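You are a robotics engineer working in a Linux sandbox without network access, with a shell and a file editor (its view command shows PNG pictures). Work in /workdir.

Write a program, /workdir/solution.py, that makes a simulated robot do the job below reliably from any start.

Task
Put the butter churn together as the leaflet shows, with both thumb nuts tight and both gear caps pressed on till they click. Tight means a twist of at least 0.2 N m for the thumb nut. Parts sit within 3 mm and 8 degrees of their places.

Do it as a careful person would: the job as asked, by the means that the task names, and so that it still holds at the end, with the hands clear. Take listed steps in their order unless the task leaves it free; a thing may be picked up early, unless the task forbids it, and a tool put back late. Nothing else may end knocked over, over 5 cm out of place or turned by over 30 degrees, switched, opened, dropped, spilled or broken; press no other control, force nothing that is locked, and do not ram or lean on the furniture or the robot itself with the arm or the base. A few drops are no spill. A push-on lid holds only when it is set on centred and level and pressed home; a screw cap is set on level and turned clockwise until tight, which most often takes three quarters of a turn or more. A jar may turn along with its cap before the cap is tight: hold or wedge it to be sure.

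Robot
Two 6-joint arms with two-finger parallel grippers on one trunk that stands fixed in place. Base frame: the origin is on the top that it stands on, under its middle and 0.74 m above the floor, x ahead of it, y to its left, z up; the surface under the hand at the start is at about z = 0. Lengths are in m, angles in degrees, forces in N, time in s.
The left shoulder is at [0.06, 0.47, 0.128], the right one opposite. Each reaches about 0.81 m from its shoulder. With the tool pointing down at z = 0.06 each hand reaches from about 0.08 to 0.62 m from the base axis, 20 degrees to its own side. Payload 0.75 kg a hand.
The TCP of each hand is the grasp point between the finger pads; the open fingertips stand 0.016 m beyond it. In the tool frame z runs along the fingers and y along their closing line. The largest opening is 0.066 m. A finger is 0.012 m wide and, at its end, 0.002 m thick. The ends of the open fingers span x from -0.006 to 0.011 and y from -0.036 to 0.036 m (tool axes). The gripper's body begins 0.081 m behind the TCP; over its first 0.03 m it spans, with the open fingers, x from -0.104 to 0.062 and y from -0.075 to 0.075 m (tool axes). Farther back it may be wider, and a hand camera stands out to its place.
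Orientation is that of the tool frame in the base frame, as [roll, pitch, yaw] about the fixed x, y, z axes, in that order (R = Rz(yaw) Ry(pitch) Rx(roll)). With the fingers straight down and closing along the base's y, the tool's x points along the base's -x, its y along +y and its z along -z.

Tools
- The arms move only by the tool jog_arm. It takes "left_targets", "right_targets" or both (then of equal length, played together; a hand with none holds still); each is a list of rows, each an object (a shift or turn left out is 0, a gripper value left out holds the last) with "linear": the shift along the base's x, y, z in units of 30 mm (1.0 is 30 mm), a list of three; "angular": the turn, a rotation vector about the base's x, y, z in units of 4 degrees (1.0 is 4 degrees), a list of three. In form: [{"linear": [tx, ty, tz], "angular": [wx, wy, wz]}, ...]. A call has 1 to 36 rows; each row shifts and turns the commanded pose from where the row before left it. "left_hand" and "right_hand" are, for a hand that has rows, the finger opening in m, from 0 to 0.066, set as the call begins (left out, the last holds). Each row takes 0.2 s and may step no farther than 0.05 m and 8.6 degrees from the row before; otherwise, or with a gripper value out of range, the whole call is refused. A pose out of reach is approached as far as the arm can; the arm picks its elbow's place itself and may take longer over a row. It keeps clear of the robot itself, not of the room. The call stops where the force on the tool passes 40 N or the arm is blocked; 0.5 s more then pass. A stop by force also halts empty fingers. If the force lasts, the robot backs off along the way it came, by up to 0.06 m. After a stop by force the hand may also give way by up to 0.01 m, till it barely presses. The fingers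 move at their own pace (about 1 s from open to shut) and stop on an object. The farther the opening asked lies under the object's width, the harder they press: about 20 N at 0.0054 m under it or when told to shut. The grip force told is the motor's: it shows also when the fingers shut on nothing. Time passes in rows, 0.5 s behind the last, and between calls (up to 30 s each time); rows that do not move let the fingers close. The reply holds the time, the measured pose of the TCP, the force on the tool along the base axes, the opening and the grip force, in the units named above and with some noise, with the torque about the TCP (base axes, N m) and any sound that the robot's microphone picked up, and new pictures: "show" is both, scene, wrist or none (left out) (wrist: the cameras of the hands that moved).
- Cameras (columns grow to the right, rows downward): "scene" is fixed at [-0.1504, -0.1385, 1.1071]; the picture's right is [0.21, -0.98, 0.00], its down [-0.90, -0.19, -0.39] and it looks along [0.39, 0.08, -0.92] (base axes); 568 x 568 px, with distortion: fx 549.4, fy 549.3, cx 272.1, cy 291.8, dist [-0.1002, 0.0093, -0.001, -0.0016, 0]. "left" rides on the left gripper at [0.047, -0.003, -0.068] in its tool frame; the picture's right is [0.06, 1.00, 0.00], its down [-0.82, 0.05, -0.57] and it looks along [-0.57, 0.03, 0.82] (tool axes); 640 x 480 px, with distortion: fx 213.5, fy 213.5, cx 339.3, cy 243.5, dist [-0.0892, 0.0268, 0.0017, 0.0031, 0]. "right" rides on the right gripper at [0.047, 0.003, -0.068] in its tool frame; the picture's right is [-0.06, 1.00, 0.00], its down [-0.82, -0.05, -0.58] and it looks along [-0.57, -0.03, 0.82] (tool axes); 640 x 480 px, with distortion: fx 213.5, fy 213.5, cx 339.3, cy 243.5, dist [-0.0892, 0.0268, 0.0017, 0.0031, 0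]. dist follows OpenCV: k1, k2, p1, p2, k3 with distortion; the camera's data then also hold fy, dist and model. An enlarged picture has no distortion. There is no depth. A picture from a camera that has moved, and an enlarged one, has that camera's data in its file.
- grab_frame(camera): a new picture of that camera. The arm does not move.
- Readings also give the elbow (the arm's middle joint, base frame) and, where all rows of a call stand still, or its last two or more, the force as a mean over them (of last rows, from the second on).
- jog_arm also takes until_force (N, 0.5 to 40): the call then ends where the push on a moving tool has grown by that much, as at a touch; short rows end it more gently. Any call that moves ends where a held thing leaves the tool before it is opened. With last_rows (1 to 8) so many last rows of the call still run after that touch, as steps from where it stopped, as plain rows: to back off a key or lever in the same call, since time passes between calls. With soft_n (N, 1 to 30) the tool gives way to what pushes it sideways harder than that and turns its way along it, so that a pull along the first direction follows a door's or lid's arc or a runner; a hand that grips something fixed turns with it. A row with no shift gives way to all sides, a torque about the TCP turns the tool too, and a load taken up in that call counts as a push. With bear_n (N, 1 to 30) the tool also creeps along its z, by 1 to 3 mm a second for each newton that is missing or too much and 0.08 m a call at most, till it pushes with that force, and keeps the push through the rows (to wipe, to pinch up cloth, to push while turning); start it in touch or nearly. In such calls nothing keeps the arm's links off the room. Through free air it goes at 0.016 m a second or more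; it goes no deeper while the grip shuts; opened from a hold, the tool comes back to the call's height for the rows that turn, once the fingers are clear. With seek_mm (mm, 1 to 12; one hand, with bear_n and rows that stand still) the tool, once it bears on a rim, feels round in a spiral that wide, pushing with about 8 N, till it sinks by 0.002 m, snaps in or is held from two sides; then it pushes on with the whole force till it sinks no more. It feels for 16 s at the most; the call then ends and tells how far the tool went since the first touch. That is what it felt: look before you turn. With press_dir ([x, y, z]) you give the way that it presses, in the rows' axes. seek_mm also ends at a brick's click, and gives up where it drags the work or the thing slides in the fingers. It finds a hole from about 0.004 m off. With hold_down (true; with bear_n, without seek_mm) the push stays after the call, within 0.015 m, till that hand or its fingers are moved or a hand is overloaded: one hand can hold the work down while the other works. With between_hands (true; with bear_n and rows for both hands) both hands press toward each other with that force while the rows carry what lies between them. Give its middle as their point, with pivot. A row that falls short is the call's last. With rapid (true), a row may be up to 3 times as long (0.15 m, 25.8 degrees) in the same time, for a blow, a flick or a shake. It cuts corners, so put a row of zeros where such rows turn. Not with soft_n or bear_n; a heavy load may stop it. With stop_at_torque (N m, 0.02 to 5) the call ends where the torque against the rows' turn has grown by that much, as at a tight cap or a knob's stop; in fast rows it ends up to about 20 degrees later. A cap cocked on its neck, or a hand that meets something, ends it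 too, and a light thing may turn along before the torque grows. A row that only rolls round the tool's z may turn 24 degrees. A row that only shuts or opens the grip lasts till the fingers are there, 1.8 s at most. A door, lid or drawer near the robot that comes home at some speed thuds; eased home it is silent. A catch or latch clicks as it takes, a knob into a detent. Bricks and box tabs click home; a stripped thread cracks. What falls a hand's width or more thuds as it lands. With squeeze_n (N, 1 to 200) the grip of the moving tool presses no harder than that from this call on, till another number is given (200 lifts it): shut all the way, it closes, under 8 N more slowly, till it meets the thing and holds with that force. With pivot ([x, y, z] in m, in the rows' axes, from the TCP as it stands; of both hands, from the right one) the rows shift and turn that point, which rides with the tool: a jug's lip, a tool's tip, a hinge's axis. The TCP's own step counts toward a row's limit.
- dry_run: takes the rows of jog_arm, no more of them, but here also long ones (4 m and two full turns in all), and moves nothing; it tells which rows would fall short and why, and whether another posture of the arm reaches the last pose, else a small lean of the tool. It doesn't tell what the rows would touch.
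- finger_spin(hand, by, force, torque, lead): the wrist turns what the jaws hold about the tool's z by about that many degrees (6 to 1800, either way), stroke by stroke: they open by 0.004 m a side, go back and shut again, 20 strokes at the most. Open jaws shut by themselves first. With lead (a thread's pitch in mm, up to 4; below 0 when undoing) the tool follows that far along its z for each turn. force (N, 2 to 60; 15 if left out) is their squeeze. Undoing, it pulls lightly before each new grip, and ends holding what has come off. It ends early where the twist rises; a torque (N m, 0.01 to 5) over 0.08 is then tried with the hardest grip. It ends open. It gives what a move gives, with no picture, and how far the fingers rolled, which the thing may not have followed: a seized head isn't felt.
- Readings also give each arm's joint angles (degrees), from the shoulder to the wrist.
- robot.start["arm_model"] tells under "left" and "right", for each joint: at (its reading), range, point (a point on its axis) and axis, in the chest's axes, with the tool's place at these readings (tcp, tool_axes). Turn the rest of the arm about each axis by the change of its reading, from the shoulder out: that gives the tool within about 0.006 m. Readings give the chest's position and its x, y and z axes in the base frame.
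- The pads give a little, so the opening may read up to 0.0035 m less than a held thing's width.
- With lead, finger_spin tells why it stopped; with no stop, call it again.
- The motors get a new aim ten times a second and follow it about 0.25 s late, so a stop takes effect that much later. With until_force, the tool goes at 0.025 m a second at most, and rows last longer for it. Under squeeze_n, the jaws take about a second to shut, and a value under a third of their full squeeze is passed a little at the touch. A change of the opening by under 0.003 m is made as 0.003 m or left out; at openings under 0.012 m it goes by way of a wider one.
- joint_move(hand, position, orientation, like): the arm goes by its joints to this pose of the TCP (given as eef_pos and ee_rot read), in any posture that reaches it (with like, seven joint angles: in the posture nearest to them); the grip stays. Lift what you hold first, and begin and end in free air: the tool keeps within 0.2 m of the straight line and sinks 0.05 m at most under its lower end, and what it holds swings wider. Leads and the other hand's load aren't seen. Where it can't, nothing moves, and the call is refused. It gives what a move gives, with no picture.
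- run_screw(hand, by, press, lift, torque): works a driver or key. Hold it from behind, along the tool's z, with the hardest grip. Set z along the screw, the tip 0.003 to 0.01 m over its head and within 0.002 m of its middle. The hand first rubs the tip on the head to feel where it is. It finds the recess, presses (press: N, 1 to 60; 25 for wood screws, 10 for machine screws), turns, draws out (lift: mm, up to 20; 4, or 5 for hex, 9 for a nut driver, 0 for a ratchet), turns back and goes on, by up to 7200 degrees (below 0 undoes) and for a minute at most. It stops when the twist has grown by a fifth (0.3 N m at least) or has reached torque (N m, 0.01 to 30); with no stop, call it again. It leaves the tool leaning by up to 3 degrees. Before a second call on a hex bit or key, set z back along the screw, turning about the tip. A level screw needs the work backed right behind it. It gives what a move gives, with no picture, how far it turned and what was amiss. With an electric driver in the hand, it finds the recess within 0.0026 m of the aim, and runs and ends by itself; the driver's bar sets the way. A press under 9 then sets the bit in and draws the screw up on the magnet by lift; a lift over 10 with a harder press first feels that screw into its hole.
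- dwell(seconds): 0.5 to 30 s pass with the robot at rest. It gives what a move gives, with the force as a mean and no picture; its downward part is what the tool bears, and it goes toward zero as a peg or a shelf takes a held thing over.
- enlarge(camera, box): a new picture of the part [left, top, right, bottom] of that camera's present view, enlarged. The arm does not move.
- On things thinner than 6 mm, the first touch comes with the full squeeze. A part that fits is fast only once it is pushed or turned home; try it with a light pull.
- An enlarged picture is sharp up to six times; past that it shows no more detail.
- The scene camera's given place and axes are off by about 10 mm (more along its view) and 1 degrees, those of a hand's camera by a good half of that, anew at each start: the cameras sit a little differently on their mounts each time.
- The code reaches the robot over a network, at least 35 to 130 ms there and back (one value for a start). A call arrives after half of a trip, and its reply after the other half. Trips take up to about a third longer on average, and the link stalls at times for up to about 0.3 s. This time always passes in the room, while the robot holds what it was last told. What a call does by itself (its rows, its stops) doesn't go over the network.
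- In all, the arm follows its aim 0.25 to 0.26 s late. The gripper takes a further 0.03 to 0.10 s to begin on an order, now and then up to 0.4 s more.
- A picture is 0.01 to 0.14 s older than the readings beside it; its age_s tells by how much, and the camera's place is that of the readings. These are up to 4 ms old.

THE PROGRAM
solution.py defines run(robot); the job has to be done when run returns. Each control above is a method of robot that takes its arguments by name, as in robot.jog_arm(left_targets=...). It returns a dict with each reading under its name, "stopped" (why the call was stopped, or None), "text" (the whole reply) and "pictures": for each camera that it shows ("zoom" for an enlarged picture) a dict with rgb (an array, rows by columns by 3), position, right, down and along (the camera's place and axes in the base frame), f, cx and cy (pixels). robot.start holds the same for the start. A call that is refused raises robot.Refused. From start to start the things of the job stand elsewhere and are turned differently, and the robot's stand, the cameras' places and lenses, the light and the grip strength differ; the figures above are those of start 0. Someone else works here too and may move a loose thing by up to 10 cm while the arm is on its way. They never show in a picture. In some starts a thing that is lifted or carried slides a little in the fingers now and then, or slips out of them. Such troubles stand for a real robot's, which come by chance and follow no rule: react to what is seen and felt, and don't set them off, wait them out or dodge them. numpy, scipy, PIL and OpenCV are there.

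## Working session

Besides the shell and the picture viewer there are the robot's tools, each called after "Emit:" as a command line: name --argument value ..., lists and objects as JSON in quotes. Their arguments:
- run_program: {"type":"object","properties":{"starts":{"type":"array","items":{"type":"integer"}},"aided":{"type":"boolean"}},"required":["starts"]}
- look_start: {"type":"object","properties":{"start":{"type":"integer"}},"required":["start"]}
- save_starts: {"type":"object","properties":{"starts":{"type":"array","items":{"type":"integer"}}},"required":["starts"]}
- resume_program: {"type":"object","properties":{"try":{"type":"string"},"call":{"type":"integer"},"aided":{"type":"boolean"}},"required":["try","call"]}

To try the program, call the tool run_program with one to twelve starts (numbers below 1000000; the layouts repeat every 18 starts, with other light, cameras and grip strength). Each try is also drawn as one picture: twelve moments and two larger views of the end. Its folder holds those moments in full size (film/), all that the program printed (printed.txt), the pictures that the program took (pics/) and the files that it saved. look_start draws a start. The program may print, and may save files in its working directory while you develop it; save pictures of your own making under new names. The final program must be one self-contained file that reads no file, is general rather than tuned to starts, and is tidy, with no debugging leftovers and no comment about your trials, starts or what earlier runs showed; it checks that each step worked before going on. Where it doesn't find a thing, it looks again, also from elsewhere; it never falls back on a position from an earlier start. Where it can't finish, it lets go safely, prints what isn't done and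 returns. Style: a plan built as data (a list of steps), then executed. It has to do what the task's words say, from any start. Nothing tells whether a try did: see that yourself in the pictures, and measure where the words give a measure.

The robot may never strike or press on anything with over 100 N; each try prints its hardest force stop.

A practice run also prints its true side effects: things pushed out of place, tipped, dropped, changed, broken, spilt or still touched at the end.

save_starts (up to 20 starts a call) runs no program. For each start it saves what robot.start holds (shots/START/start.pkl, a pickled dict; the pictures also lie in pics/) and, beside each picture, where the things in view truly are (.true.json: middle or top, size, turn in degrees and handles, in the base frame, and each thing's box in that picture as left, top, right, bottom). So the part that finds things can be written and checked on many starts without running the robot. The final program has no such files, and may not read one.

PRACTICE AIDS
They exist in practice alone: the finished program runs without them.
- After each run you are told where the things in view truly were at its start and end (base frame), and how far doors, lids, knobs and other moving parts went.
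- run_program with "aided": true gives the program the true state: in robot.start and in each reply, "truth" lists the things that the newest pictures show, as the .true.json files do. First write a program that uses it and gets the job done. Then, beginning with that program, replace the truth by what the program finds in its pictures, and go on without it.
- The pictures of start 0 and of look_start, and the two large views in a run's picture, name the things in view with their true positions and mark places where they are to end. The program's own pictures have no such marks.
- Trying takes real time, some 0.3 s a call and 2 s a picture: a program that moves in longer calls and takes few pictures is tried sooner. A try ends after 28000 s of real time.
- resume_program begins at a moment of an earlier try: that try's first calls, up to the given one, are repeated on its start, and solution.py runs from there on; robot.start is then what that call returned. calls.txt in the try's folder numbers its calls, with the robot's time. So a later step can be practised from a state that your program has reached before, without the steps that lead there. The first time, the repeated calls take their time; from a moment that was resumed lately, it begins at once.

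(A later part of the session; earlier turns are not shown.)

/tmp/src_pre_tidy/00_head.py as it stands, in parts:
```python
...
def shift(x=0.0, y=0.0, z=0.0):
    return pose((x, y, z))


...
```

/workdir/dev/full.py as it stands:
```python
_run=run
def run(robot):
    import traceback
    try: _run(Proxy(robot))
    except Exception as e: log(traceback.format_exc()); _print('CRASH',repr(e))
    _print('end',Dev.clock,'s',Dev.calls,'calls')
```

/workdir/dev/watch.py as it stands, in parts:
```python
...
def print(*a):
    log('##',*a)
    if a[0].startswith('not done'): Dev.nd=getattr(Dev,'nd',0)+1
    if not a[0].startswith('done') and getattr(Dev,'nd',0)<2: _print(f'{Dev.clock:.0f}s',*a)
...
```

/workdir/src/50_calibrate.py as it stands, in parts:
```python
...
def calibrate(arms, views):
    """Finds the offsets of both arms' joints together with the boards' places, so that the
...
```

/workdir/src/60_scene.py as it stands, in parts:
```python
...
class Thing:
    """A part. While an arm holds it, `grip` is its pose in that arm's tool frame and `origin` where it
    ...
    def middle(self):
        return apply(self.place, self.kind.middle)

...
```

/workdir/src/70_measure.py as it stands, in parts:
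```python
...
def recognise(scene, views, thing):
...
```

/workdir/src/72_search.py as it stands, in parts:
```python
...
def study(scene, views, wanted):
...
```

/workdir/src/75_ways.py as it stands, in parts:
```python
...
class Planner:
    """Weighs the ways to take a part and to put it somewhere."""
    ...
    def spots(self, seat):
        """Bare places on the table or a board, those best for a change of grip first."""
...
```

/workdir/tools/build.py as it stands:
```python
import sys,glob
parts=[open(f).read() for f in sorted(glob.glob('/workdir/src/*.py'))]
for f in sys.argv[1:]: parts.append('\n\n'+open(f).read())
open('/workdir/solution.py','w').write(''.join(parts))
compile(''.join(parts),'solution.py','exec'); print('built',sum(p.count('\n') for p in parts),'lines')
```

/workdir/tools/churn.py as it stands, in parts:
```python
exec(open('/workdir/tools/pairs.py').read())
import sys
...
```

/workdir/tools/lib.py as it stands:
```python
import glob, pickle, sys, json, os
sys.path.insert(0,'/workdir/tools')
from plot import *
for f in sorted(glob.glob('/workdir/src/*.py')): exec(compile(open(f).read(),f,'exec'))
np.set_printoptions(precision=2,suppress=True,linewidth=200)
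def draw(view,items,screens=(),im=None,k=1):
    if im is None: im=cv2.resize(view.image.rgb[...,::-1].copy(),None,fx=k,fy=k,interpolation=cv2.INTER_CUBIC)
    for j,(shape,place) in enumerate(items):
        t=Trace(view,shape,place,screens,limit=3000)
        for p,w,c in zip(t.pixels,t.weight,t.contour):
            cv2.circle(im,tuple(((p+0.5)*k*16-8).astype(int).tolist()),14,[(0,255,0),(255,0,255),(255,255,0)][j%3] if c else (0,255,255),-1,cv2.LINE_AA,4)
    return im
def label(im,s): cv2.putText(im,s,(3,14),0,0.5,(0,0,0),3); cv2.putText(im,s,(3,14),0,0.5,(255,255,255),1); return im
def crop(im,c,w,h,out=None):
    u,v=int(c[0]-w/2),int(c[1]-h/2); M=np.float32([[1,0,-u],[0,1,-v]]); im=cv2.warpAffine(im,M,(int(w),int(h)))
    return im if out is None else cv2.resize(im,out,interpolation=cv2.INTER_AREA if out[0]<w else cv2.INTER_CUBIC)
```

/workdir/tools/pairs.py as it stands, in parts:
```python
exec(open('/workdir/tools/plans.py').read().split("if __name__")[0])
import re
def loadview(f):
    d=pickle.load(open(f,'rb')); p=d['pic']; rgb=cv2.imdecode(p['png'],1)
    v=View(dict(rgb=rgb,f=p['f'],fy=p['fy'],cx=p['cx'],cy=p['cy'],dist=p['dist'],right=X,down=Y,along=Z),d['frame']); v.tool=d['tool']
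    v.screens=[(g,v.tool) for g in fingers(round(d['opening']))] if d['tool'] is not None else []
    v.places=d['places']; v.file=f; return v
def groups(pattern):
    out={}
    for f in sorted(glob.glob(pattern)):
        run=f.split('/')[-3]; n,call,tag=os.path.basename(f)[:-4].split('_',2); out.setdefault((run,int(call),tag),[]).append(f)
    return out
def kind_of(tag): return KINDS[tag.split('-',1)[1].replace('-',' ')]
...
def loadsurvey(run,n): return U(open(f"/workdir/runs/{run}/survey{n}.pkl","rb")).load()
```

```bash
cd /workdir && sed -n 1,25p tools/plans.py; cat > /tmp/equiv.py <<'EOF'
import sys,os
src=open('/workdir/tools/plans.py').read().split("if __name__")[0].replace('/workdir/src/',sys.argv[1]+'/')
rest=open('/workdir/tools/pairs.py').read().split('\n',1)[1]
exec(src); exec(rest)
for run,n in (('029_start6',1),('029_start6',3)):
    scene,views,wanted=loadsurvey(run,n)
    boards,score=calibrate(scene.arms,views); scene.boards=boards
    charts,leaflet=study(scene,views,wanted)
    print(run,n,round(score,4),leaflet[:2,3],len(scene.clutter),[(t.kind.name,t.middle.round(2).tolist()) for t in scene.things])
    for t in scene.things:
        if not t.fitted:
            print([s.round().tolist() for s in islice(Planner(scene,t).spots(scene.things[0].place),3)])
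G=groups('/workdir/runs/029_start6/dbg/*_loose-*.pkl')
for (run,call,tag),fs in sorted(G.items())[::4]:
    kind=kind_of(tag); V=[loadview(f) for f in fs]; scene.things=[]
    try: P=recognise(scene,V,Thing(kind,shift(3,2)@V[0].places[0])); print(tag,P[:3].round(3).ravel().tolist())
    except Lost: print(tag,'lost')
EOF
(python3 /tmp/equiv.py /tmp/src_pre_tidy > /tmp/eq_a.txt 2>&1 & python3 /tmp/equiv.py /workdir/src > /tmp/eq_b.txt 2>&1; wait); diff /tmp/eq_a.txt /tmp/eq_b.txt | cut -c1-400 | head -30; wc /tmp/eq_a.txt; tail -3 /tmp/eq_b.txt | cut -c1-300
```

```text
# offline: what the planner does in each layout (truth places, nominal arms)
exec(open('/workdir/tools/lib.py').read())
import time
exec(open('/workdir/dev/harness.py').read()); exec(open('/workdir/dev/watch.py').read()); print=_print
class R:
    def dry_run(s,**k): return {'text':''}
def layout(s):
    r=R(); r.start=pickle.load(open(f'/workdir/shots/{s}/start.pkl','rb')); T=json.load(open(f'/workdir/shots/{s}/pics/000_scene.true.json')); T=T if isinstance(T,list) else T['things']
    scene=Scene(r); scene.boards={t['name']:true_place(t) for t in T if t['name'] in BOARDS}
    for t in T:
        if t['name']=='churn stand': scene.things.insert(0,Thing(STAND,true_place(t),fitted=True))
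        elif t['name'] in NAMES: scene.things.append(Thing(NAMES[t['name']],true_place(t)))
        if t['name']=='churn leaflet': scene.clutter=placed(true_place(t)@turn(Z,90)@shift(-96),LEAFLET_BALLS)
    for t in scene.things:
        if t.kind not in (STAND,SHAFT): t.place[2,3]=scene.ground(t.place[None,:3,3])[0]
    return scene
def play(scene,seat,th):
    for _ in range(4):
        way=Planner(scene,th).plan(seat)
        if way.arm is None: break
        th.place=way.end
        if angle_between(th.place[:3,2],Z)<45: th.place=pose(np.r_[th.middle[:2],apply(th.place,th.kind.hull.corners)[:,2].min()])@turn(Z,heading(th.place))
        if way.direct: break
    p=seat.place(scene); th.place=pose(p[:3,3],way.end if way.arm else p); th.fitted=True; scene.seated[seat]=th
if __name__=='__main__':
17c17
< [0 0s]   calib 0.86 [array([-0.3,  0.3, -0.1,  0.9,  1.1,  3.1]), array([ 0.2,  0.2, -0.3, -0.2,  1.3,  0.9])] 4s
---
> [0 0s]   calib 0.86 [array([-0.3,  0.3, -0.1,  0.9,  1.1,  3.1]), array([ 0.2,  0.2, -0.3, -0.2,  1.3,  0.9])] 5s
  34  595 3939 /tmp/eq_a.txt
loose-spacer [1.0, 0.001, 0.006, 230.234, -0.001, 1.0, -0.002, 37.164, -0.006, 0.002, 1.0, 2.427]
loose-thumb-nut [0.999, 0.054, 0.006, 190.493, -0.054, 0.999, 0.002, -295.063, -0.006, -0.003, 1.0, 13.358]
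loose-small-gear [0.993, 0.115, 0.003, 293.376, -0.115, 0.993, -0.003, -322.615, -0.003, 0.003, 1.0, 12.472]
```

```bash
cd /workdir && python3 tools/build.py dev/harness.py dev/watch.py dev/full.py && df -h /workdir | tail -1 && du -sh runs
```

```text
built 2543 lines
/dev/vda        252G   11G   72G  13% /
8.5G	runs
```

Emit:
run_program --starts '[18,19,20,21,22,23,24,25,26,27]' --aided true

```text
start 18: the program ran to its end; ended at 1479 s after 1240 calls; force stops 0; side effects: none; picture: runs/030_start18/film.png
truly, at the start (base frame, m): churn stand middle [0.27, 0.002, 0.072], turned -81.0 degrees; dasher shaft middle [0.363, 0.37, 0.081], turned -90.0 degrees; churn paddle middle [0.228, 0.348, 0.023], turned -90.0 degrees; churn paddle middle [0.243, 0.194, 0.023], turned -140.0 degrees; paddle spacer middle [0.148, 0.175, 0.007], turned 23.0 degrees; churn lid middle [0.373, -0.265, 0.031], turned -90.0 degrees; shaft bushing middle [0.149, 0.253, 0.008], turned -172.0 degrees; small gear middle [0.287, -0.478, 0.006], turned -156.0 degrees; crank wheel middle [0.126, -0.208, 0.029], turned 130.0 degrees; gear cap middle [0.405, 0.142, 0.007], turned -63.0 degrees; thumb nut middle [0.107, -0.344, 0.007], turned 23.0 degrees; gear cap middle [0.395, 0.432, 0.007], turned 152.0 degrees; thumb nut middle [0.232, -0.181, 0.019], turned -153.0 degrees; churn leaflet middle [0.558, 0.012, 0.133], turned -90.0 degrees; dasher board middle [0.288, 0.285, 0.018], turned -90.0 degrees; lid board middle [0.308, -0.265, 0.006], turned -90.0 degrees
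truly, at the end (base frame, m): churn stand middle [0.268, 0.016, 0.072], turned -94.0 degrees; dasher shaft middle [0.268, 0.015, 0.091], turned 177.0 degrees; churn paddle middle [0.268, 0.015, 0.097], turned -4.0 degrees; churn paddle middle [0.268, 0.015, 0.061], turned 177.0 degrees; paddle spacer middle [0.267, 0.015, 0.079], turned -27.0 degrees; churn lid middle [0.268, 0.015, 0.137], turned -94.0 degrees; shaft bushing middle [0.268, 0.015, 0.126], turned 53.0 degrees; small gear middle [0.268, 0.015, 0.14], turned -4.0 degrees; crank wheel middle [0.323, 0.011, 0.158], turned -94.0 degrees; gear cap middle [0.268, 0.015, 0.155], turned -66.0 degrees; thumb nut middle [0.263, -0.062, 0.133], turned 150.0 degrees; gear cap middle [0.323, 0.011, 0.155], turned 13.0 degrees; thumb nut middle [0.273, 0.093, 0.133], turned -128.0 degrees; blue t-shirt middle [0.288, -0.616, 0.028], its own corners (two of the hem, then the upper outer ends) [[0.225, -0.598, 0.002], [0.254, -0.685, 0.002], [0.284, -0.712, 0.001], [0.244, -0.534, 0.001]], the middle of its top edge [0.388, -0.637, 0.002], 20% lying open; napkin middle [0.333, 0.66, 0.022], its own corners [[0.331, 0.554, 0.001], [0.273, 0.622, 0.001], [0.399, 0.739, 0.001], [0.357, 0.665, 0.043]], 23% lying open; sachet middle [0.088, -0.62, 0.011], turned -90.0 degrees
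end 1479.2 s 1240 calls

start 19: the program ran to its end; ended at 705 s after 580 calls; force stops 0; side effects: none; picture: runs/030_start19/film.png
truly, at the start (base frame, m): churn stand middle [0.325, -0.051, 0.072], turned -86.0 degrees; dasher shaft middle [0.413, 0.32, 0.081], turned -90.0 degrees; churn paddle middle [0.278, 0.298, 0.023], turned -90.0 degrees; churn paddle middle [0.205, 0.177, 0.02], turned 67.0 degrees; paddle spacer middle [0.328, 0.094, 0.012], turned 2.0 degrees; churn lid middle [0.419, -0.336, 0.031], turned -89.0 degrees; shaft bushing middle [0.387, 0.246, 0.02], turned 159.0 degrees; small gear middle [0.451, -0.054, 0.006], turned 40.0 degrees; crank wheel middle [0.219, -0.491, 0.031], turned -148.0 degrees; gear cap middle [0.477, 0.396, 0.007], turned 162.0 degrees; thumb nut middle [0.34, -0.215, 0.019], turned 81.0 degrees; gear cap middle [0.452, 0.269, 0.019], turned 93.0 degrees; thumb nut middle [0.36, -0.484, 0.007], turned 39.0 degrees; dasher board middle [0.338, 0.235, 0.018], turned -90.0 degrees; lid board middle [0.355, -0.338, 0.006], turned -89.0 degrees; churn leaflet middle [0.621, -0.059, 0.133], turned -92.0 degrees
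truly, at the end (base frame, m): churn stand middle [0.325, -0.051, 0.072], turned -86.0 degrees; dasher shaft middle [0.325, -0.051, 0.091], turned -177.0 degrees; churn paddle middle [0.325, -0.051, 0.097], turned -86.0 degrees; churn paddle middle [0.325, -0.051, 0.061], turned -177.0 degrees; paddle spacer middle [0.325, -0.051, 0.079], turned 85.0 degrees; churn lid middle [0.326, -0.052, 0.137], turned -85.0 degrees; shaft bushing middle [0.386, 0.247, 0.02], turned 159.0 degrees; small gear middle [0.451, -0.054, 0.006], turned 40.0 degrees; crank wheel middle [0.218, -0.491, 0.031], turned -149.0 degrees; gear cap middle [0.477, 0.396, 0.007], turned 162.0 degrees; thumb nut middle [0.34, -0.215, 0.019], turned 81.0 degrees; gear cap middle [0.451, 0.27, 0.019], turned 93.0 degrees; thumb nut middle [0.36, -0.484, 0.007], turned 39.0 degrees; blue t-shirt middle [0.338, -0.666, 0.028], its own corners (two of the hem, then the upper outer ends) [[0.275, -0.648, 0.002], [0.304, -0.735, 0.002], [0.334, -0.762, 0.001], [0.294, -0.584, 0.001]], the middle of its top edge [0.438, -0.687, 0.002], 20% lying open; sachet middle [0.138, -0.67, 0.011], turned -90.0 degrees; napkin middle [0.383, 0.61, 0.022], its own corners [[0.381, 0.504, 0.001], [0.323, 0.572, 0.001], [0.449, 0.689, 0.001], [0.407, 0.615, 0.043]], 23% lying open
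446s setback (set the lid onto the posts): the fingers met something beside the lid
468s setback (set the lid onto the posts): the fingers met something beside the lid
490s setback (set the lid onto the posts): the fingers met something beside the lid
513s setback (set the lid onto the posts): the fingers met something beside the lid
546s setback (set the lid onto the posts): the fingers met something beside the lid
577s setback (set the lid onto the posts): the fingers met something beside the lid
670s setback (set the lid onto the posts): the lid is not on its seat
696s setback (set the lid onto the posts): the fingers met something beside the lid
705s not done: set the lid onto the posts
end 705.4 s 580 calls

start 20: the program ran to its end; ended at 2488 s after 1761 calls; force stops 1, the hardest at 40 N; side effects: none; picture: runs/030_start20/film.png
truly, at the start (base frame, m): churn stand middle [0.325, -0.052, 0.072], turned -80.0 degrees; dasher shaft middle [0.388, 0.329, 0.081], turned -86.0 degrees; churn paddle middle [0.255, 0.298, 0.023], turned -86.0 degrees; churn paddle middle [0.223, 0.167, 0.023], turned 169.0 degrees; paddle spacer middle [0.34, 0.283, 0.019], turned -43.0 degrees; churn lid middle [0.423, -0.315, 0.031], turned -90.0 degrees; shaft bushing middle [0.369, 0.193, 0.02], turned 130.0 degrees; small gear middle [0.234, -0.5, 0.006], turned -171.0 degrees; crank wheel middle [0.242, -0.251, 0.035], turned -112.0 degrees; gear cap middle [0.429, 0.148, 0.019], turned 97.0 degrees; thumb nut middle [0.166, -0.151, 0.007], turned 124.0 degrees; gear cap middle [0.472, 0.355, 0.008], turned -92.0 degrees; thumb nut middle [0.207, -0.435, 0.01], turned -135.0 degrees; dasher board middle [0.319, 0.24, 0.018], turned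 -86.0 degrees; lid board middle [0.358, -0.315, 0.006], turned -90.0 degrees; churn leaflet middle [0.626, -0.017, 0.133], turned -91.0 degrees
truly, at the end (base frame, m): churn stand middle [0.319, -0.05, 0.072], turned -82.0 degrees; dasher shaft middle [0.319, -0.049, 0.091], turned -142.0 degrees; churn paddle middle [0.319, -0.049, 0.097], turned 133.0 degrees; churn paddle middle [0.319, -0.049, 0.061], turned 131.0 degrees; paddle spacer middle [0.319, -0.048, 0.079], turned -125.0 degrees; churn lid middle [0.319, -0.049, 0.137], turned -82.0 degrees; shaft bushing middle [0.319, -0.049, 0.126], turned 99.0 degrees; small gear middle [0.319, -0.049, 0.14], turned -55.0 degrees; crank wheel middle [0.373, -0.041, 0.158], turned -90.0 degrees; gear cap middle [0.319, -0.049, 0.155], turned 109.0 degrees; thumb nut middle [0.308, 0.028, 0.133], turned 86.0 degrees; gear cap middle [0.373, -0.041, 0.155], turned -159.0 degrees; thumb nut middle [0.33, -0.127, 0.133], turned -29.0 degrees; blue t-shirt middle [0.338, -0.666, 0.028], its own corners (two of the hem, then the upper outer ends) [[0.275, -0.648, 0.002], [0.304, -0.735, 0.002], [0.334, -0.762, 0.001], [0.294, -0.584, 0.001]], the middle of its top edge [0.438, -0.687, 0.002], 20% lying open; napkin middle [0.383, 0.61, 0.022], its own corners [[0.381, 0.504, 0.001], [0.323, 0.572, 0.001], [0.449, 0.689, 0.001], [0.407, 0.615, 0.043]], 23% lying open; sachet middle [0.138, -0.67, 0.011], turned -90.0 degrees
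175s setback (slide a paddle onto the shaft): a part slipped out of the left hand
542s setback (slide a paddle onto the shaft): the paddle does not go on
548s setback (slide a paddle onto the shaft): a part slipped out of the left hand
2058s setback (set the other gear cap onto the axle): the gear cap is not on its seat
2128s setback (set the other gear cap onto the axle): the right arm was stopped: stopped in row 1 (right hand): the force on the tool passed its limit at 40 N (the readings are from after the stop); the commanded pose is now the measured one
2192s setback (set the other gear cap onto the axle): the gear cap cannot be made out in the fingers
end 2487.5 s 1761 calls

start 21: the program ran to its end; ended at 1544 s after 1217 calls; force stops 0; side effects: none; picture: runs/030_start21/film.png
truly, at the start (base frame, m): churn stand middle [0.332, -0.002, 0.072], turned -94.0 degrees; dasher shaft middle [0.407, 0.367, 0.081], turned -93.0 degrees; churn paddle middle [0.271, 0.351, 0.023], turned -93.0 degrees; churn paddle middle [0.197, 0.21, 0.022], turned 96.0 degrees; paddle spacer middle [0.321, 0.241, 0.019], turned 100.0 degrees; churn lid middle [0.425, -0.364, 0.031], turned 111.0 degrees; shaft bushing middle [0.364, 0.194, 0.02], turned -93.0 degrees; small gear middle [0.252, -0.287, 0.018], turned 141.0 degrees; crank wheel middle [0.147, -0.244, 0.029], turned -115.0 degrees; gear cap middle [0.459, 0.338, 0.007], turned 91.0 degrees; thumb nut middle [0.256, -0.221, 0.019], turned -105.0 degrees; gear cap middle [0.376, 0.459, 0.008], turned 171.0 degrees; thumb nut middle [0.301, -0.431, 0.01], turned -166.0 degrees; dasher board middle [0.328, 0.285, 0.018], turned -93.0 degrees; churn leaflet middle [0.605, 0.016, 0.133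], turned -88.0 degrees; lid board middle [0.333, -0.286, 0.006], turned -84.0 degrees
truly, at the end (base frame, m): churn stand middle [0.328, 0.007, 0.072], turned -96.0 degrees; dasher shaft middle [0.328, 0.006, 0.091], turned -97.0 degrees; churn paddle middle [0.328, 0.006, 0.097], turned -99.0 degrees; churn paddle middle [0.328, 0.006, 0.061], turned 173.0 degrees; paddle spacer middle [0.328, 0.006, 0.079], turned 77.0 degrees; churn lid middle [0.328, 0.006, 0.137], turned -97.0 degrees; shaft bushing middle [0.328, 0.006, 0.126], turned -68.0 degrees; small gear middle [0.328, 0.006, 0.14], turned 173.0 degrees; crank wheel middle [0.383, -0.001, 0.158], turned -97.0 degrees; gear cap middle [0.328, 0.006, 0.155], turned -161.0 degrees; thumb nut middle [0.337, 0.084, 0.133], turned -7.0 degrees; gear cap middle [0.383, -0.001, 0.156], turned -148.0 degrees; thumb nut middle [0.319, -0.071, 0.133], turned -15.0 degrees; blue t-shirt middle [0.338, -0.616, 0.028], its own corners (two of the hem, then the upper outer ends) [[0.275, -0.598, 0.002], [0.304, -0.685, 0.002], [0.334, -0.712, 0.001], [0.294, -0.534, 0.001]], the middle of its top edge [0.438, -0.637, 0.002], 20% lying open; sachet middle [0.138, -0.62, 0.011], turned -90.0 degrees; napkin middle [0.383, 0.66, 0.022], its own corners [[0.381, 0.554, 0.001], [0.323, 0.622, 0.001], [0.449, 0.739, 0.001], [0.407, 0.665, 0.043]], 23% lying open
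end 1543.5 s 1217 calls

start 22: the program ran to its end; ended at 1686 s after 1343 calls; force stops 0; side effects: none; picture: runs/030_start22/film.png
truly, at the start (base frame, m): churn stand middle [0.318, -0.14, 0.072], turned -90.0 degrees; dasher shaft middle [0.401, 0.234, 0.081], turned -85.0 degrees; churn paddle middle [0.269, 0.199, 0.023], turned -85.0 degrees; churn paddle middle [0.17, 0.056, 0.011], turned 62.0 degrees; paddle spacer middle [0.2, -0.037, 0.007], turned 8.0 degrees; churn lid middle [0.423, -0.415, 0.031], turned -90.0 degrees; shaft bushing middle [0.348, 0.245, 0.02], turned 37.0 degrees; small gear middle [0.385, -0.574, 0.006], turned 126.0 degrees; crank wheel middle [0.275, -0.306, 0.035], turned -96.0 degrees; gear cap middle [0.403, 0.187, 0.019], turned -126.0 degrees; thumb nut middle [0.209, -0.487, 0.012], turned 111.0 degrees; gear cap middle [0.448, -0.059, 0.007], turned -178.0 degrees; thumb nut middle [0.318, -0.407, 0.019], turned -49.0 degrees; dasher board middle [0.335, 0.142, 0.018], turned -85.0 degrees; lid board middle [0.358, -0.415, 0.006], turned -90.0 degrees; churn leaflet middle [0.626, -0.165, 0.133], turned -90.0 degrees
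truly, at the end (base frame, m): churn stand middle [0.315, -0.14, 0.072], turned -91.0 degrees; dasher shaft middle [0.315, -0.14, 0.091], turned -90.0 degrees; churn paddle middle [0.314, -0.14, 0.097], turned -178.0 degrees; churn paddle middle [0.315, -0.14, 0.061], turned 0.0 degrees; paddle spacer middle [0.315, -0.139, 0.079], turned -81.0 degrees; churn lid middle [0.315, -0.14, 0.137], turned -91.0 degrees; shaft bushing middle [0.315, -0.14, 0.126], turned -30.0 degrees; small gear middle [0.315, -0.14, 0.14], turned -91.0 degrees; crank wheel middle [0.37, -0.141, 0.158], turned -91.0 degrees; gear cap middle [0.37, -0.141, 0.156], turned -171.0 degrees; thumb nut middle [0.314, -0.218, 0.133], turned 10.0 degrees; gear cap middle [0.315, -0.14, 0.155], turned -176.0 degrees; thumb nut middle [0.316, -0.062, 0.133], turned -13.0 degrees; napkin middle [0.383, 0.51, 0.022], its own corners [[0.382, 0.404, 0.001], [0.323, 0.472, 0.001], [0.449, 0.589, 0.001], [0.407, 0.515, 0.043]], 23% lying open; lid board middle [0.358, -0.415, 0.006], turned -90.0 degrees; blue t-shirt middle [0.338, -0.766, 0.028], its own corners (two of the hem, then the upper outer ends) [[0.275, -0.748, 0.002], [0.304, -0.835, 0.002], [0.334, -0.862, 0.001], [0.294, -0.684, 0.001]], the middle of its top edge [0.438, -0.787, 0.002], 20% lying open
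end 1685.7 s 1343 calls

start 23: the program ran to its end; ended at 657 s after 572 calls; force stops 0; side effects: none; picture: runs/030_start23/film.png
truly, at the start (base frame, m): churn stand middle [0.295, 0.0, 0.072], turned -90.0 degrees; dasher shaft middle [0.354, 0.361, 0.081], turned -84.0 degrees; churn paddle middle [0.222, 0.325, 0.023], turned -84.0 degrees; churn paddle middle [0.212, 0.165, 0.023], turned 0.0 degrees; paddle spacer middle [0.117, 0.277, 0.007], turned 102.0 degrees; churn lid middle [0.355, -0.331, 0.031], turned -88.0 degrees; shaft bushing middle [0.309, 0.224, 0.02], turned -160.0 degrees; small gear middle [0.25, -0.439, 0.006], turned -168.0 degrees; crank wheel middle [0.198, -0.168, 0.035], turned -15.0 degrees; gear cap middle [0.368, 0.28, 0.019], turned 20.0 degrees; thumb nut middle [0.127, -0.348, 0.007], turned 164.0 degrees; gear cap middle [0.399, 0.057, 0.007], turned -44.0 degrees; thumb nut middle [0.21, -0.273, 0.019], turned -103.0 degrees; dasher board middle [0.288, 0.269, 0.018], turned -84.0 degrees; churn leaflet middle [0.572, 0.016, 0.133], turned -88.0 degrees; lid board middle [0.308, -0.265, 0.006], turned -90.0 degrees
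truly, at the end (base frame, m): churn stand middle [0.294, 0.003, 0.072], turned -90.0 degrees; dasher shaft middle [0.294, 0.003, 0.091], turned -95.0 degrees; churn paddle middle [0.294, 0.003, 0.083], turned -100.0 degrees; churn paddle middle [0.294, 0.003, 0.061], turned 81.0 degrees; paddle spacer middle [0.117, 0.277, 0.007], turned 102.0 degrees; churn lid middle [0.355, -0.331, 0.031], turned -88.0 degrees; shaft bushing middle [0.309, 0.224, 0.02], turned -160.0 degrees; small gear middle [0.25, -0.439, 0.006], turned -168.0 degrees; crank wheel middle [0.198, -0.168, 0.035], turned -15.0 degrees; gear cap middle [0.368, 0.28, 0.019], turned 20.0 degrees; thumb nut middle [0.127, -0.348, 0.007], turned 164.0 degrees; gear cap middle [0.399, 0.057, 0.007], turned -44.0 degrees; thumb nut middle [0.21, -0.273, 0.019], turned -103.0 degrees; blue t-shirt middle [0.288, -0.616, 0.028], its own corners (two of the hem, then the upper outer ends) [[0.225, -0.598, 0.002], [0.254, -0.685, 0.002], [0.284, -0.712, 0.001], [0.244, -0.534, 0.001]], the middle of its top edge [0.388, -0.637, 0.002], 20% lying open; napkin middle [0.333, 0.66, 0.022], its own corners [[0.331, 0.554, 0.001], [0.273, 0.622, 0.001], [0.399, 0.739, 0.001], [0.357, 0.665, 0.043]], 23% lying open; sachet middle [0.088, -0.62, 0.011], turned -90.0 degrees
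227s setback (slide a paddle onto the shaft): the paddle is not on its seat
301s setback (slide a paddle onto the shaft): the paddle is not on its seat
313s setback (slide a paddle onto the shaft): the paddle is not where it was seen
399s setback (slide a paddle onto the shaft): no hand can bring the paddle to its place
420s setback (slide a paddle onto the shaft): the paddle is not where it was seen
497s setback (slide a paddle onto the shaft): the paddle is not where it was seen
575s setback (slide a paddle onto the shaft): the paddle is not where it was seen
647s setback (slide a paddle onto the shaft): the paddle is not where it was seen
657s not done: slide a paddle onto the shaft
end 657.2 s 572 calls

start 24: the program ran to its end; ended at 1508 s after 1205 calls; force stops 0; side effects: none; picture: runs/030_start24/film.png
truly, at the start (base frame, m): churn stand middle [0.324, -0.006, 0.072], turned -94.0 degrees; dasher shaft middle [0.413, 0.37, 0.081], turned -90.0 degrees; churn paddle middle [0.278, 0.348, 0.023], turned -90.0 degrees; churn paddle middle [0.301, 0.188, 0.023], turned -140.0 degrees; paddle spacer middle [0.212, 0.076, 0.007], turned 109.0 degrees; churn lid middle [0.397, -0.27, 0.031], turned -92.0 degrees; shaft bushing middle [0.181, 0.255, 0.008], turned -138.0 degrees; small gear middle [0.298, -0.322, 0.018], turned -97.0 degrees; crank wheel middle [0.218, -0.203, 0.035], turned 121.0 degrees; gear cap middle [0.353, 0.437, 0.007], turned 58.0 degrees; thumb nut middle [0.195, -0.296, 0.019], turned -3.0 degrees; gear cap middle [0.484, 0.331, 0.007], turned -81.0 degrees; thumb nut middle [0.345, -0.443, 0.007], turned -79.0 degrees; dasher board middle [0.338, 0.285, 0.018], turned -90.0 degrees; lid board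 middle [0.333, -0.268, 0.006], turned -92.0 degrees; churn leaflet middle [0.597, 0.002, 0.133], turned -90.0 degrees
truly, at the end (base frame, m): churn stand middle [0.322, -0.008, 0.072], turned -101.0 degrees; dasher shaft middle [0.322, -0.009, 0.091], turned 168.0 degrees; churn paddle middle [0.322, -0.009, 0.097], turned -102.0 degrees; churn paddle middle [0.322, -0.009, 0.061], turned 168.0 degrees; paddle spacer middle [0.322, -0.009, 0.079], turned 106.0 degrees; churn lid middle [0.323, -0.009, 0.137], turned -101.0 degrees; shaft bushing middle [0.322, -0.009, 0.126], turned -126.0 degrees; small gear middle [0.322, -0.008, 0.14], turned -102.0 degrees; crank wheel middle [0.377, -0.019, 0.158], turned -100.0 degrees; gear cap middle [0.377, -0.019, 0.155], turned -74.0 degrees; thumb nut middle [0.337, 0.068, 0.133], turned 85.0 degrees; gear cap middle [0.322, -0.009, 0.155], turned -136.0 degrees; thumb nut middle [0.308, -0.085, 0.133], turned -114.0 degrees; blue t-shirt middle [0.338, -0.616, 0.028], its own corners (two of the hem, then the upper outer ends) [[0.275, -0.598, 0.002], [0.304, -0.685, 0.002], [0.334, -0.712, 0.001], [0.294, -0.534, 0.001]], the middle of its top edge [0.438, -0.637, 0.002], 20% lying open; sachet middle [0.138, -0.62, 0.011], turned -90.0 degrees; napkin middle [0.383, 0.66, 0.022], its own corners [[0.382, 0.554, 0.001], [0.323, 0.622, 0.001], [0.45, 0.739, 0.001], [0.407, 0.665, 0.043]], 23% lying open
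end 1507.9 s 1205 calls

start 25: the program ran to its end; ended at 1846 s after 1472 calls; force stops 0; side effects: none; picture: runs/030_start25/film.png
truly, at the start (base frame, m): churn stand middle [0.313, -0.148, 0.072], turned -91.0 degrees; dasher shaft middle [0.413, 0.22, 0.081], turned -90.0 degrees; churn paddle middle [0.278, 0.198, 0.023], turned -90.0 degrees; churn paddle middle [0.338, 0.041, 0.023], turned 177.0 degrees; paddle spacer middle [0.187, 0.193, 0.007], turned 43.0 degrees; churn lid middle [0.457, -0.492, 0.031], turned -115.0 degrees; shaft bushing middle [0.372, 0.179, 0.02], turned -21.0 degrees; small gear middle [0.195, -0.598, 0.006], turned -81.0 degrees; crank wheel middle [0.281, -0.429, 0.035], turned -17.0 degrees; gear cap middle [0.483, -0.071, 0.007], turned 122.0 degrees; thumb nut middle [0.315, -0.278, 0.013], turned -127.0 degrees; gear cap middle [0.482, -0.035, 0.007], turned 163.0 degrees; thumb nut middle [0.186, -0.318, 0.007], turned 76.0 degrees; dasher board middle [0.338, 0.135, 0.018], turned -90.0 degrees; lid board middle [0.358, -0.415, 0.006], turned -90.0 degrees; churn leaflet middle [0.618, -0.135, 0.133], turned -90.0 degrees
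truly, at the end (base frame, m): churn stand middle [0.299, -0.147, 0.072], turned -92.0 degrees; dasher shaft middle [0.298, -0.146, 0.091], turned 176.0 degrees; churn paddle middle [0.298, -0.146, 0.097], turned -93.0 degrees; churn paddle middle [0.299, -0.146, 0.061], turned 177.0 degrees; paddle spacer middle [0.298, -0.146, 0.079], turned 1.0 degrees; churn lid middle [0.3, -0.146, 0.137], turned -92.0 degrees; shaft bushing middle [0.299, -0.146, 0.126], turned -95.0 degrees; small gear middle [0.299, -0.146, 0.14], turned -4.0 degrees; crank wheel middle [0.354, -0.148, 0.158], turned -92.0 degrees; gear cap middle [0.298, -0.146, 0.155], turned 134.0 degrees; thumb nut middle [0.302, -0.069, 0.133], turned 46.0 degrees; gear cap middle [0.355, -0.148, 0.155], turned -154.0 degrees; thumb nut middle [0.296, -0.225, 0.133], turned 92.0 degrees; napkin middle [0.383, 0.51, 0.022], its own corners [[0.382, 0.404, 0.001], [0.323, 0.472, 0.001], [0.45, 0.589, 0.001], [0.407, 0.515, 0.043]], 23% lying open; lid board middle [0.358, -0.415, 0.006], turned -90.0 degrees; blue t-shirt middle [0.338, -0.766, 0.028], its own corners (two of the hem, then the upper outer ends) [[0.275, -0.748, 0.002], [0.304, -0.835, 0.002], [0.334, -0.862, 0.001], [0.294, -0.684, 0.001]], the middle of its top edge [0.438, -0.787, 0.002], 20% lying open
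260s setback (slide the spacer onto the shaft): the spacer is not where it was seen
end 1846.1 s 1472 calls

start 26: the program ran to its end; ended at 1714 s after 1293 calls; force stops 0; side effects: none; picture: runs/030_start26/film.png
truly, at the start (base frame, m): churn stand middle [0.318, -0.04, 0.072], turned -90.0 degrees; dasher shaft middle [0.399, 0.33, 0.081], turned -92.0 degrees; churn paddle middle [0.263, 0.314, 0.023], turned -92.0 degrees; churn paddle middle [0.258, 0.188, 0.023], turned -92.0 degrees; paddle spacer middle [0.205, 0.07, 0.007], turned 173.0 degrees; churn lid middle [0.445, -0.347, 0.031], turned 178.0 degrees; shaft bushing middle [0.185, 0.18, 0.008], turned 7.0 degrees; small gear middle [0.085, -0.289, 0.006], turned -67.0 degrees; crank wheel middle [0.193, -0.22, 0.031], turned 154.0 degrees; gear cap middle [0.451, 0.192, 0.007], turned 149.0 degrees; thumb nut middle [0.363, -0.167, 0.007], turned 97.0 degrees; gear cap middle [0.419, 0.04, 0.007], turned 156.0 degrees; thumb nut middle [0.18, -0.118, 0.007], turned -13.0 degrees; dasher board middle [0.321, 0.248, 0.018], turned -92.0 degrees; churn leaflet middle [0.608, -0.011, 0.133], turned -91.0 degrees; lid board middle [0.358, -0.315, 0.006], turned -90.0 degrees
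truly, at the end (base frame, m): churn stand middle [0.32, -0.038, 0.072], turned -91.0 degrees; churn paddle middle [0.32, -0.038, 0.097], turned -92.0 degrees; churn paddle middle [0.32, -0.038, 0.061], turned -91.0 degrees; paddle spacer middle [0.32, -0.038, 0.079], turned 129.0 degrees; churn lid middle [0.32, -0.039, 0.137], turned -91.0 degrees; shaft bushing middle [0.32, -0.038, 0.126], turned -93.0 degrees; small gear middle [0.32, -0.038, 0.14], turned -4.0 degrees; crank wheel middle [0.376, -0.04, 0.158], turned -91.0 degrees; gear cap middle [0.375, -0.04, 0.155], turned 87.0 degrees; thumb nut middle [0.318, -0.116, 0.133], turned 122.0 degrees; gear cap middle [0.32, -0.038, 0.155], turned -160.0 degrees; thumb nut middle [0.322, 0.04, 0.133], turned -51.0 degrees; blue t-shirt middle [0.338, -0.666, 0.028], its own corners (two of the hem, then the upper outer ends) [[0.275, -0.648, 0.002], [0.304, -0.735, 0.002], [0.334, -0.762, 0.001], [0.294, -0.584, 0.001]], the middle of its top edge [0.438, -0.687, 0.002], 20% lying open; napkin middle [0.383, 0.61, 0.022], its own corners [[0.382, 0.504, 0.001], [0.323, 0.572, 0.001], [0.45, 0.689, 0.001], [0.407, 0.615, 0.043]], 23% lying open; sachet middle [0.138, -0.67, 0.011], turned -90.0 degrees; lid board middle [0.358, -0.315, 0.006], turned -90.0 degrees
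1316s setback (set the crank wheel onto the lid's axle): the crank wheel is not where it was seen
end 1714.2 s 1293 calls

start 27: the program ran to its end; ended at 1621 s after 1277 calls; force stops 0; side effects: none; picture: runs/030_start27/film.png
truly, at the start (base frame, m): churn stand middle [0.318, -0.04, 0.072], turned -90.0 degrees; dasher shaft middle [0.413, 0.32, 0.081], turned -90.0 degrees; churn paddle middle [0.278, 0.298, 0.023], turned -90.0 degrees; churn paddle middle [0.291, 0.147, 0.023], turned -95.0 degrees; paddle spacer middle [0.203, 0.1, 0.007], turned 159.0 degrees; churn lid middle [0.424, -0.293, 0.031], turned -86.0 degrees; shaft bushing middle [0.37, 0.274, 0.02], turned -142.0 degrees; small gear middle [0.297, -0.192, 0.018], turned -108.0 degrees; crank wheel middle [0.153, -0.307, 0.023], turned 50.0 degrees; gear cap middle [0.474, 0.252, 0.007], turned -101.0 degrees; thumb nut middle [0.224, -0.497, 0.007], turned 25.0 degrees; gear cap middle [0.471, 0.311, 0.007], turned -147.0 degrees; thumb nut middle [0.309, -0.29, 0.019], turned 95.0 degrees; dasher board middle [0.338, 0.235, 0.018], turned -90.0 degrees; churn leaflet middle [0.621, -0.022, 0.133], turned -87.0 degrees; lid board middle [0.358, -0.315, 0.006], turned -90.0 degrees
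truly, at the end (base frame, m): churn stand middle [0.316, -0.021, 0.072], turned -97.0 degrees; dasher shaft middle [0.316, -0.022, 0.091], turned -100.0 degrees; churn paddle middle [0.316, -0.022, 0.097], turned -100.0 degrees; churn paddle middle [0.316, -0.022, 0.061], turned -100.0 degrees; paddle spacer middle [0.316, -0.022, 0.079], turned 156.0 degrees; churn lid middle [0.316, -0.022, 0.137], turned -97.0 degrees; shaft bushing middle [0.316, -0.022, 0.126], turned -131.0 degrees; small gear middle [0.316, -0.022, 0.14], turned -95.0 degrees; crank wheel middle [0.37, -0.029, 0.158], turned -98.0 degrees; gear cap middle [0.316, -0.022, 0.155], turned -156.0 degrees; thumb nut middle [0.306, -0.099, 0.133], turned -137.0 degrees; gear cap middle [0.37, -0.029, 0.155], turned 148.0 degrees; thumb nut middle [0.326, 0.056, 0.133], turned 171.0 degrees; blue t-shirt middle [0.338, -0.666, 0.028], its own corners (two of the hem, then the upper outer ends) [[0.275, -0.648, 0.002], [0.304, -0.735, 0.002], [0.334, -0.762, 0.001], [0.294, -0.584, 0.001]], the middle of its top edge [0.438, -0.687, 0.002], 20% lying open; napkin middle [0.383, 0.61, 0.022], its own corners [[0.381, 0.504, 0.001], [0.323, 0.572, 0.001], [0.449, 0.689, 0.001], [0.407, 0.615, 0.043]], 23% lying open; sachet middle [0.138, -0.67, 0.011], turned -90.0 degrees
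end 1621.3 s 1277 calls
```

```bash
cd /workdir && cat tools/lg.sh; grep -n "STEP\|##" runs/030_start19/log.txt | head -30; tools/lg.sh 030 19 380 580 230 | head -110
```

```text
#!/bin/bash
# lg.sh RUN START from to [width]
awk -v a=$3 -v b=$4 '{n=substr($1,2)+0; if (n>=a && n<=b) print}' /workdir/runs/$1_start$2/log.txt | sed -E 's/  +/ /g; s/\[ /[/g; s/ \]/]/g; s/\[( ?[a-z]+:[0-9.]+ ?)+\] [0-9.]+s//' | grep -v CHECKP | cut -c1-${5:-190}
12:[39 39s] STEP 0 stand the shaft in the jar's bearing
31:[111 151s] ## done: stand the shaft in the jar's bearing
32:[111 151s] STEP 1 slide a paddle onto the shaft
53:[195 235s] ## done: slide a paddle onto the shaft
54:[195 235s] STEP 2 slide the spacer onto the shaft
72:[278 347s] ## done: slide the spacer onto the shaft
73:[278 347s] STEP 3 slide the other paddle onto the shaft
94:[344 414s] ## done: slide the other paddle onto the shaft
95:[344 414s] STEP 4 set the lid onto the posts
101:[363 446s] ## setback (set the lid onto the posts): the fingers met something beside the lid
102:[365 449s] STEP 4 set the lid onto the posts
108:[382 468s] ## setback (set the lid onto the posts): the fingers met something beside the lid
109:[384 470s] STEP 4 set the lid onto the posts
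115:[400 490s] ## setback (set the lid onto the posts): the fingers met something beside the lid
116:[402 493s] STEP 4 set the lid onto the posts
122:[419 513s] ## setback (set the lid onto the posts): the fingers met something beside the lid
123:[421 516s] STEP 4 set the lid onto the posts
129:[440 546s] ## setback (set the lid onto the posts): the fingers met something beside the lid
130:[442 549s] STEP 4 set the lid onto the posts
136:[460 577s] ## setback (set the lid onto the posts): the fingers met something beside the lid
137:[462 580s] STEP 4 set the lid onto the posts
158:[560 670s] ## setback (set the lid onto the posts): the lid is not on its seat
159:[560 670s] STEP 4 set the lid onto the posts
165:[577 696s] ## setback (set the lid onto the posts): the fingers met something beside the lid
166:[580 705s] ## not done: set the lid onto the posts
167:[580 705s] ## not done: set a thumb nut onto the left post
168:[580 705s] ## not done: tighten the left thumb nut
169:[580 705s] ## not done: set the other thumb nut onto the right post
170:[580 705s] ## not done: tighten the right thumb nut
171:[580 705s] ## not done: slide the bushing into the lid
[382 468s] sink -0.2 False in 5: off [0.7 0.3 3.1] F [-3.4 -0.6 16.2] rot [0.2 -0.1 0.1] open 38.1 behind 5.1
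[382 468s] ## setback (set the lid onto the posts): the fingers met something beside the lid
[384 470s] STEP 4 set the lid onto the posts
[384 470s] WAY lid [418. -344. 32.] right cost 12.0 jaws 38 pick az 151 slant 1 slack 32 | end az 154 slant 0 slack 22 at [325. -52. 122.] 0.1s
[389 477s] loose lid s=0.58 n=774 d= [1.5 -3. 1.2 1. -0.2 0.5] mid [414.7 -345.4 32.8] yaw -89 tilt 1 TRUE [416. -342. 31.] foot 12 yaw -88 tilt 0 
[389 477s] WAY lid [415. -345. 33.] right cost 12.0 jaws 38 pick az 151 slant 1 slack 32 | end az 154 slant 0 slack 22 at [325. -52. 122.] 0.2s
[395 487s] approach 27.5 in 5: off [-0.2 0.7 28.4] F [0.6 -0.2 0.4] rot [0. -0.2 0.2] open 38.1
[400 490s] sink -0.2 False in 5: off [0.1 1.6 3.2] F [-2.4 -0.2 14.6] rot [0.2 -0.1 0.2] open 38.5 behind 3.5
[400 490s] ## setback (set the lid onto the posts): the fingers met something beside the lid
[402 493s] STEP 4 set the lid onto the posts
[402 493s] WAY lid [415. -345. 33.] right cost 13.3 jaws 38 pick az -179 slant 1 slack 17 | end az -176 slant 0 slack 22 at [325. -52. 122.] 0.2s
[407 498s] loose lid s=0.59 n=759 d= [4.3 -2.7 0.5 -1.1 0.2 0.4] mid [412.4 -349.8 31.8] yaw -88 tilt 1 TRUE [413. -345. 31.] foot 12 yaw -88 tilt 0 
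[407 498s] WAY lid [412. -350. 32.] right cost 13.5 jaws 38 pick az -178 slant 1 slack 15 | end az -176 slant 0 slack 22 at [325. -52. 122.] 0.2s
[414 509s] approach 25.7 in 6: off [-0. -0.4 25.5] F [0.8 0.3 1.5] rot [0.1 -0. -0.2] open 38.1
[419 513s] sink -0.2 False in 5: off [1.5 0.1 3.2] F [-4.4 -1.8 19.2] rot [0.1 -0.6 -0.] open 38.1 behind 5.2
[419 513s] ## setback (set the lid onto the posts): the fingers met something beside the lid
[421 516s] STEP 4 set the lid onto the posts
[421 516s] WAY lid [412. -350. 32.] right cost 14.1 jaws 38 pick az -148 slant 10 slack 9 | end az -146 slant 10 slack 27 at [325. -52. 122.] 0.2s
[427 532s] loose lid s=0.57 n=795 d= [1.9 1.2 1.1 -0. 0.2 0.3] mid [413.6 -351.7 32.6] yaw -88 tilt 1 TRUE [410. -347. 31.] foot 12 yaw -88 tilt 0 
[427 532s] WAY lid [414. -352. 33.] right cost 13.5 jaws 38 pick az -148 slant 10 slack 11 | end az -146 slant 10 slack 27 at [325. -52. 122.] 0.1s
[435 542s] approach 25.6 in 7: off [0.7 -0.5 25.7] F [0.2 1. 0.8] rot [0. -0.1 -0.2] open 38.1
[440 546s] sink -0.2 False in 5: off [2.2 1. 2.9] F [-2.4 -1.8 12.6] rot [0.3 -0.8 0.2] open 38.1 behind 4.0
[440 546s] ## setback (set the lid onto the posts): the fingers met something beside the lid
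[442 549s] STEP 4 set the lid onto the posts
[442 549s] WAY lid [414. -352. 33.] right cost 16.1 jaws 38 pick az 152 slant 1 slack 31 | end az 154 slant 0 slack 22 at [325. -52. 122.] 0.2s
[448 563s] loose lid s=0.55 n=776 d= [0.5 -7.2 0.8 1. -0.3 -0.5] mid [406.2 -352.4 32.6] yaw -88 tilt 1 TRUE [407. -349. 31.] foot 12 yaw -88 tilt 0 
[448 563s] WAY lid [406. -352. 33.] right cost 16.1 jaws 38 pick az 152 slant 1 slack 31 | end az 154 slant 0 slack 22 at [325. -52. 122.] 0.2s
[455 573s] approach 27.2 in 6: off [1.4 -0.4 26.3] F [0.3 0.4 1.2] rot [0.2 -0.1 -0.] open 38.1
[460 577s] sink -0.2 False in 5: off [0.6 -0.6 3.] F [-4.2 -1.6 15.9] rot [0.2 -0.2 -0.3] open 38.5 behind 5.1
[460 577s] ## setback (set the lid onto the posts): the fingers met something beside the lid
[462 580s] STEP 4 set the lid onto the posts
[462 580s] WAY lid [406. -352. 33.] right cost 16.1 jaws 38 pick az 152 slant 30 slack 27 | end az 154 slant 30 slack 21 at [325. -52. 122.] 0.2s
[467 585s] loose lid s=0.58 n=747 d= [-0.7 -4.8 5.6 0.6 0.1 0.5] mid [401.1 -351.9 36.9] yaw -88 tilt 2 TRUE [407. -350. 31.] foot 12 yaw -87 tilt 0 
[467 585s] WAY lid [401. -352. 37.] right cost 16.0 jaws 38 pick az 153 slant 29 slack 27 | end az 154 slant 30 slack 21 at [325. -52. 122.] 0.2s
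[474 595s] approach 28.2 in 6: off [0.2 0.5 28.6] F [0.4 -0.1 0.8] rot [0.1 0.3 0.2] open 38.1
[481 600s] sink -0.2 True in 7: off [0.7 0.3 0.1] F [-1.8 -1.2 11.4] rot [0.2 -0.1 0.4] open 37.7 behind 3.3
[484 602s] load lid s=0.68 n=185 d= [1.3 -0.9 -0.8 -0.1 -0.2 1.6] mid [399.9 -352.9 35.5] yaw -87 tilt 1 open 20.0 grip 33.3 TRUE [405. -352. 31.] foot 12 yaw -86 tilt 0 
[490 613s] fit churn churn s=0.46 n=255 d= [3.1 -8.5 3.7 0. 0.1 0.4] at [317.6 -55.7 3.9] yaw -86 tilt 0.1
[492 617s] load lid s=0.71 n=184 d= [0.1 -0. -0.7 -1. 0.3 -0.1] mid [317.2 -54. 191.4] yaw -86 tilt 2 open 19.6 grip 32.7 TRUE [327. -51. 183.] foot 160 yaw -86 tilt 3 
[498 622s] fit churn churn s=0.45 n=422 d= [-0.3 1.3 1.2 0. 0.1 -0.2] at [318.9 -55.3 5.1] yaw -86 tilt 0.1
[500 624s] load lid s=0.72 n=184 d= [0.1 -0.1 -0.5 -0.5 0.2 -0.] mid [320.6 -56.8 200.7] yaw -85 tilt 0 open 19.6 grip 32.4 TRUE [330. -54. 193.] foot 172 yaw -86 tilt 1 
[515 636s] approach 28.5 in 15: off [-0.2 -0.9 28.3] F [-1.1 0.3 -1.1] rot [-0.3 -0. 0.2] open 19.2
[523 642s] sink 20.5 False in 8: off [0.5 1.8 25.2] F [1.5 2.8 10.] rot [0.9 -0.4 -0.1] open 19.2 behind 8.4
[523 642s] sink -1.5 False in 0: off [0.5 1.8 25.2] F [1.5 2.8 10.] rot [0.9 -0.4 -0.1] open 19.2 behind 8.4
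[525 643s] load lid s=0.69 n=183 d= [-0. 0. 0.1 0.1 0.6 -0.1] mid [315.6 -58.9 173.4] yaw -85 tilt 1 open 19.2 grip 33.3 TRUE [325. -57. 166.] foot 143 yaw -86 tilt 2 
[538 653s] approach 28.2 in 13: off [0.4 0.1 28.7] F [-0.6 -0.1 -0.8] rot [0.2 0.1 -0.] open 19.2
[543 657s] sink 20.2 True in 5: off [-1.5 1.1 19.4] F [0.1 0.7 -0.2] rot [0.1 0.1 0.1] open 19.2 behind 0.2
[552 664s] sink -1.5 False in 9: off [-0.6 1.8 -0.2] F [-0.2 0.8 11.7] rot [1. 0. 0.3] open 19.2 behind 7.1
[560 670s] fit churn churn s=0.61 n=828 d= [-1.4 -3.6 -0.6 0. 0.1 1.6] at [315.2 -54.1 4.4] yaw -84 tilt 0.1
[560 670s] fit fitted lid s=0.70 n=747 d= [2.2 2.1 0.3 1.2 0.5 -0.9] at [317.5 -56.4 126.3] yaw -85 tilt 1.3
[560 670s] INSPECT lid height inf miss [2.4 -1.9 0.3] TRUE [326. -52. 137.] foot 118 yaw -85 tilt 0 TRUE [325. -51. 72.] foot 0 yaw -86 tilt 0
[560 670s] ## setback (set the lid onto the posts): the lid is not on its seat
[560 670s] STEP 4 set the lid onto the posts
[560 670s] WAY lid [317. -57. 144.] right cost 13.0 jaws 38 pick az -145 slant 1 slack 24 | end az -144 slant 0 slack 23 at [315. -54. 126.] 0.1s
[565 682s] loose lid s=0.66 n=723 d= [4.8 6.4 -3.7 -1.4 0.9 -0.8] mid [324.4 -61. 140.7] yaw -86 tilt 1 TRUE [326. -52. 137.] foot 118 yaw -85 tilt 0 
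[565 682s] WAY lid [324. -61. 141.] right cost 13.1 jaws 38 pick az -146 slant 1 slack 24 | end az -144 slant 0 slack 23 at [315. -54. 126.] 0.1s
[571 692s] approach 25.6 in 5: off [-0.3 -0.6 25.8] F [0. -0.1 -0.9] rot [-0.2 0.1 0.1] open 38.1
[577 696s] sink -0.2 False in 6: off [0.5 -0.3 4.1] F [-1.2 -0.5 8.8] rot [0.3 -0.3 0.] open 38.1 behind 9.4
[577 696s] ## setback (set the lid onto the posts): the fingers met something beside the lid
[580 705s] ## not done: set the lid onto the posts
[580 705s] ## not done: set a thumb nut onto the left post
[580 705s] ## not done: tighten the left thumb nut
[580 705s] ## not done: set the other thumb nut onto the right post
[580 705s] ## not done: tighten the right thumb nut
[580 705s] ## not done: slide the bushing into the lid
[580 705s] ## not done: set the small gear onto the shaft
[580 705s] ## not done: set the crank wheel onto the lid's axle
[580 705s] ## not done: set a gear cap onto the shaft
[580 705s] ## not done: press the shaft's cap home
[580 705s] ## not done: set the other gear cap onto the axle
[580 705s] ## not done: press the axle's cap home
```

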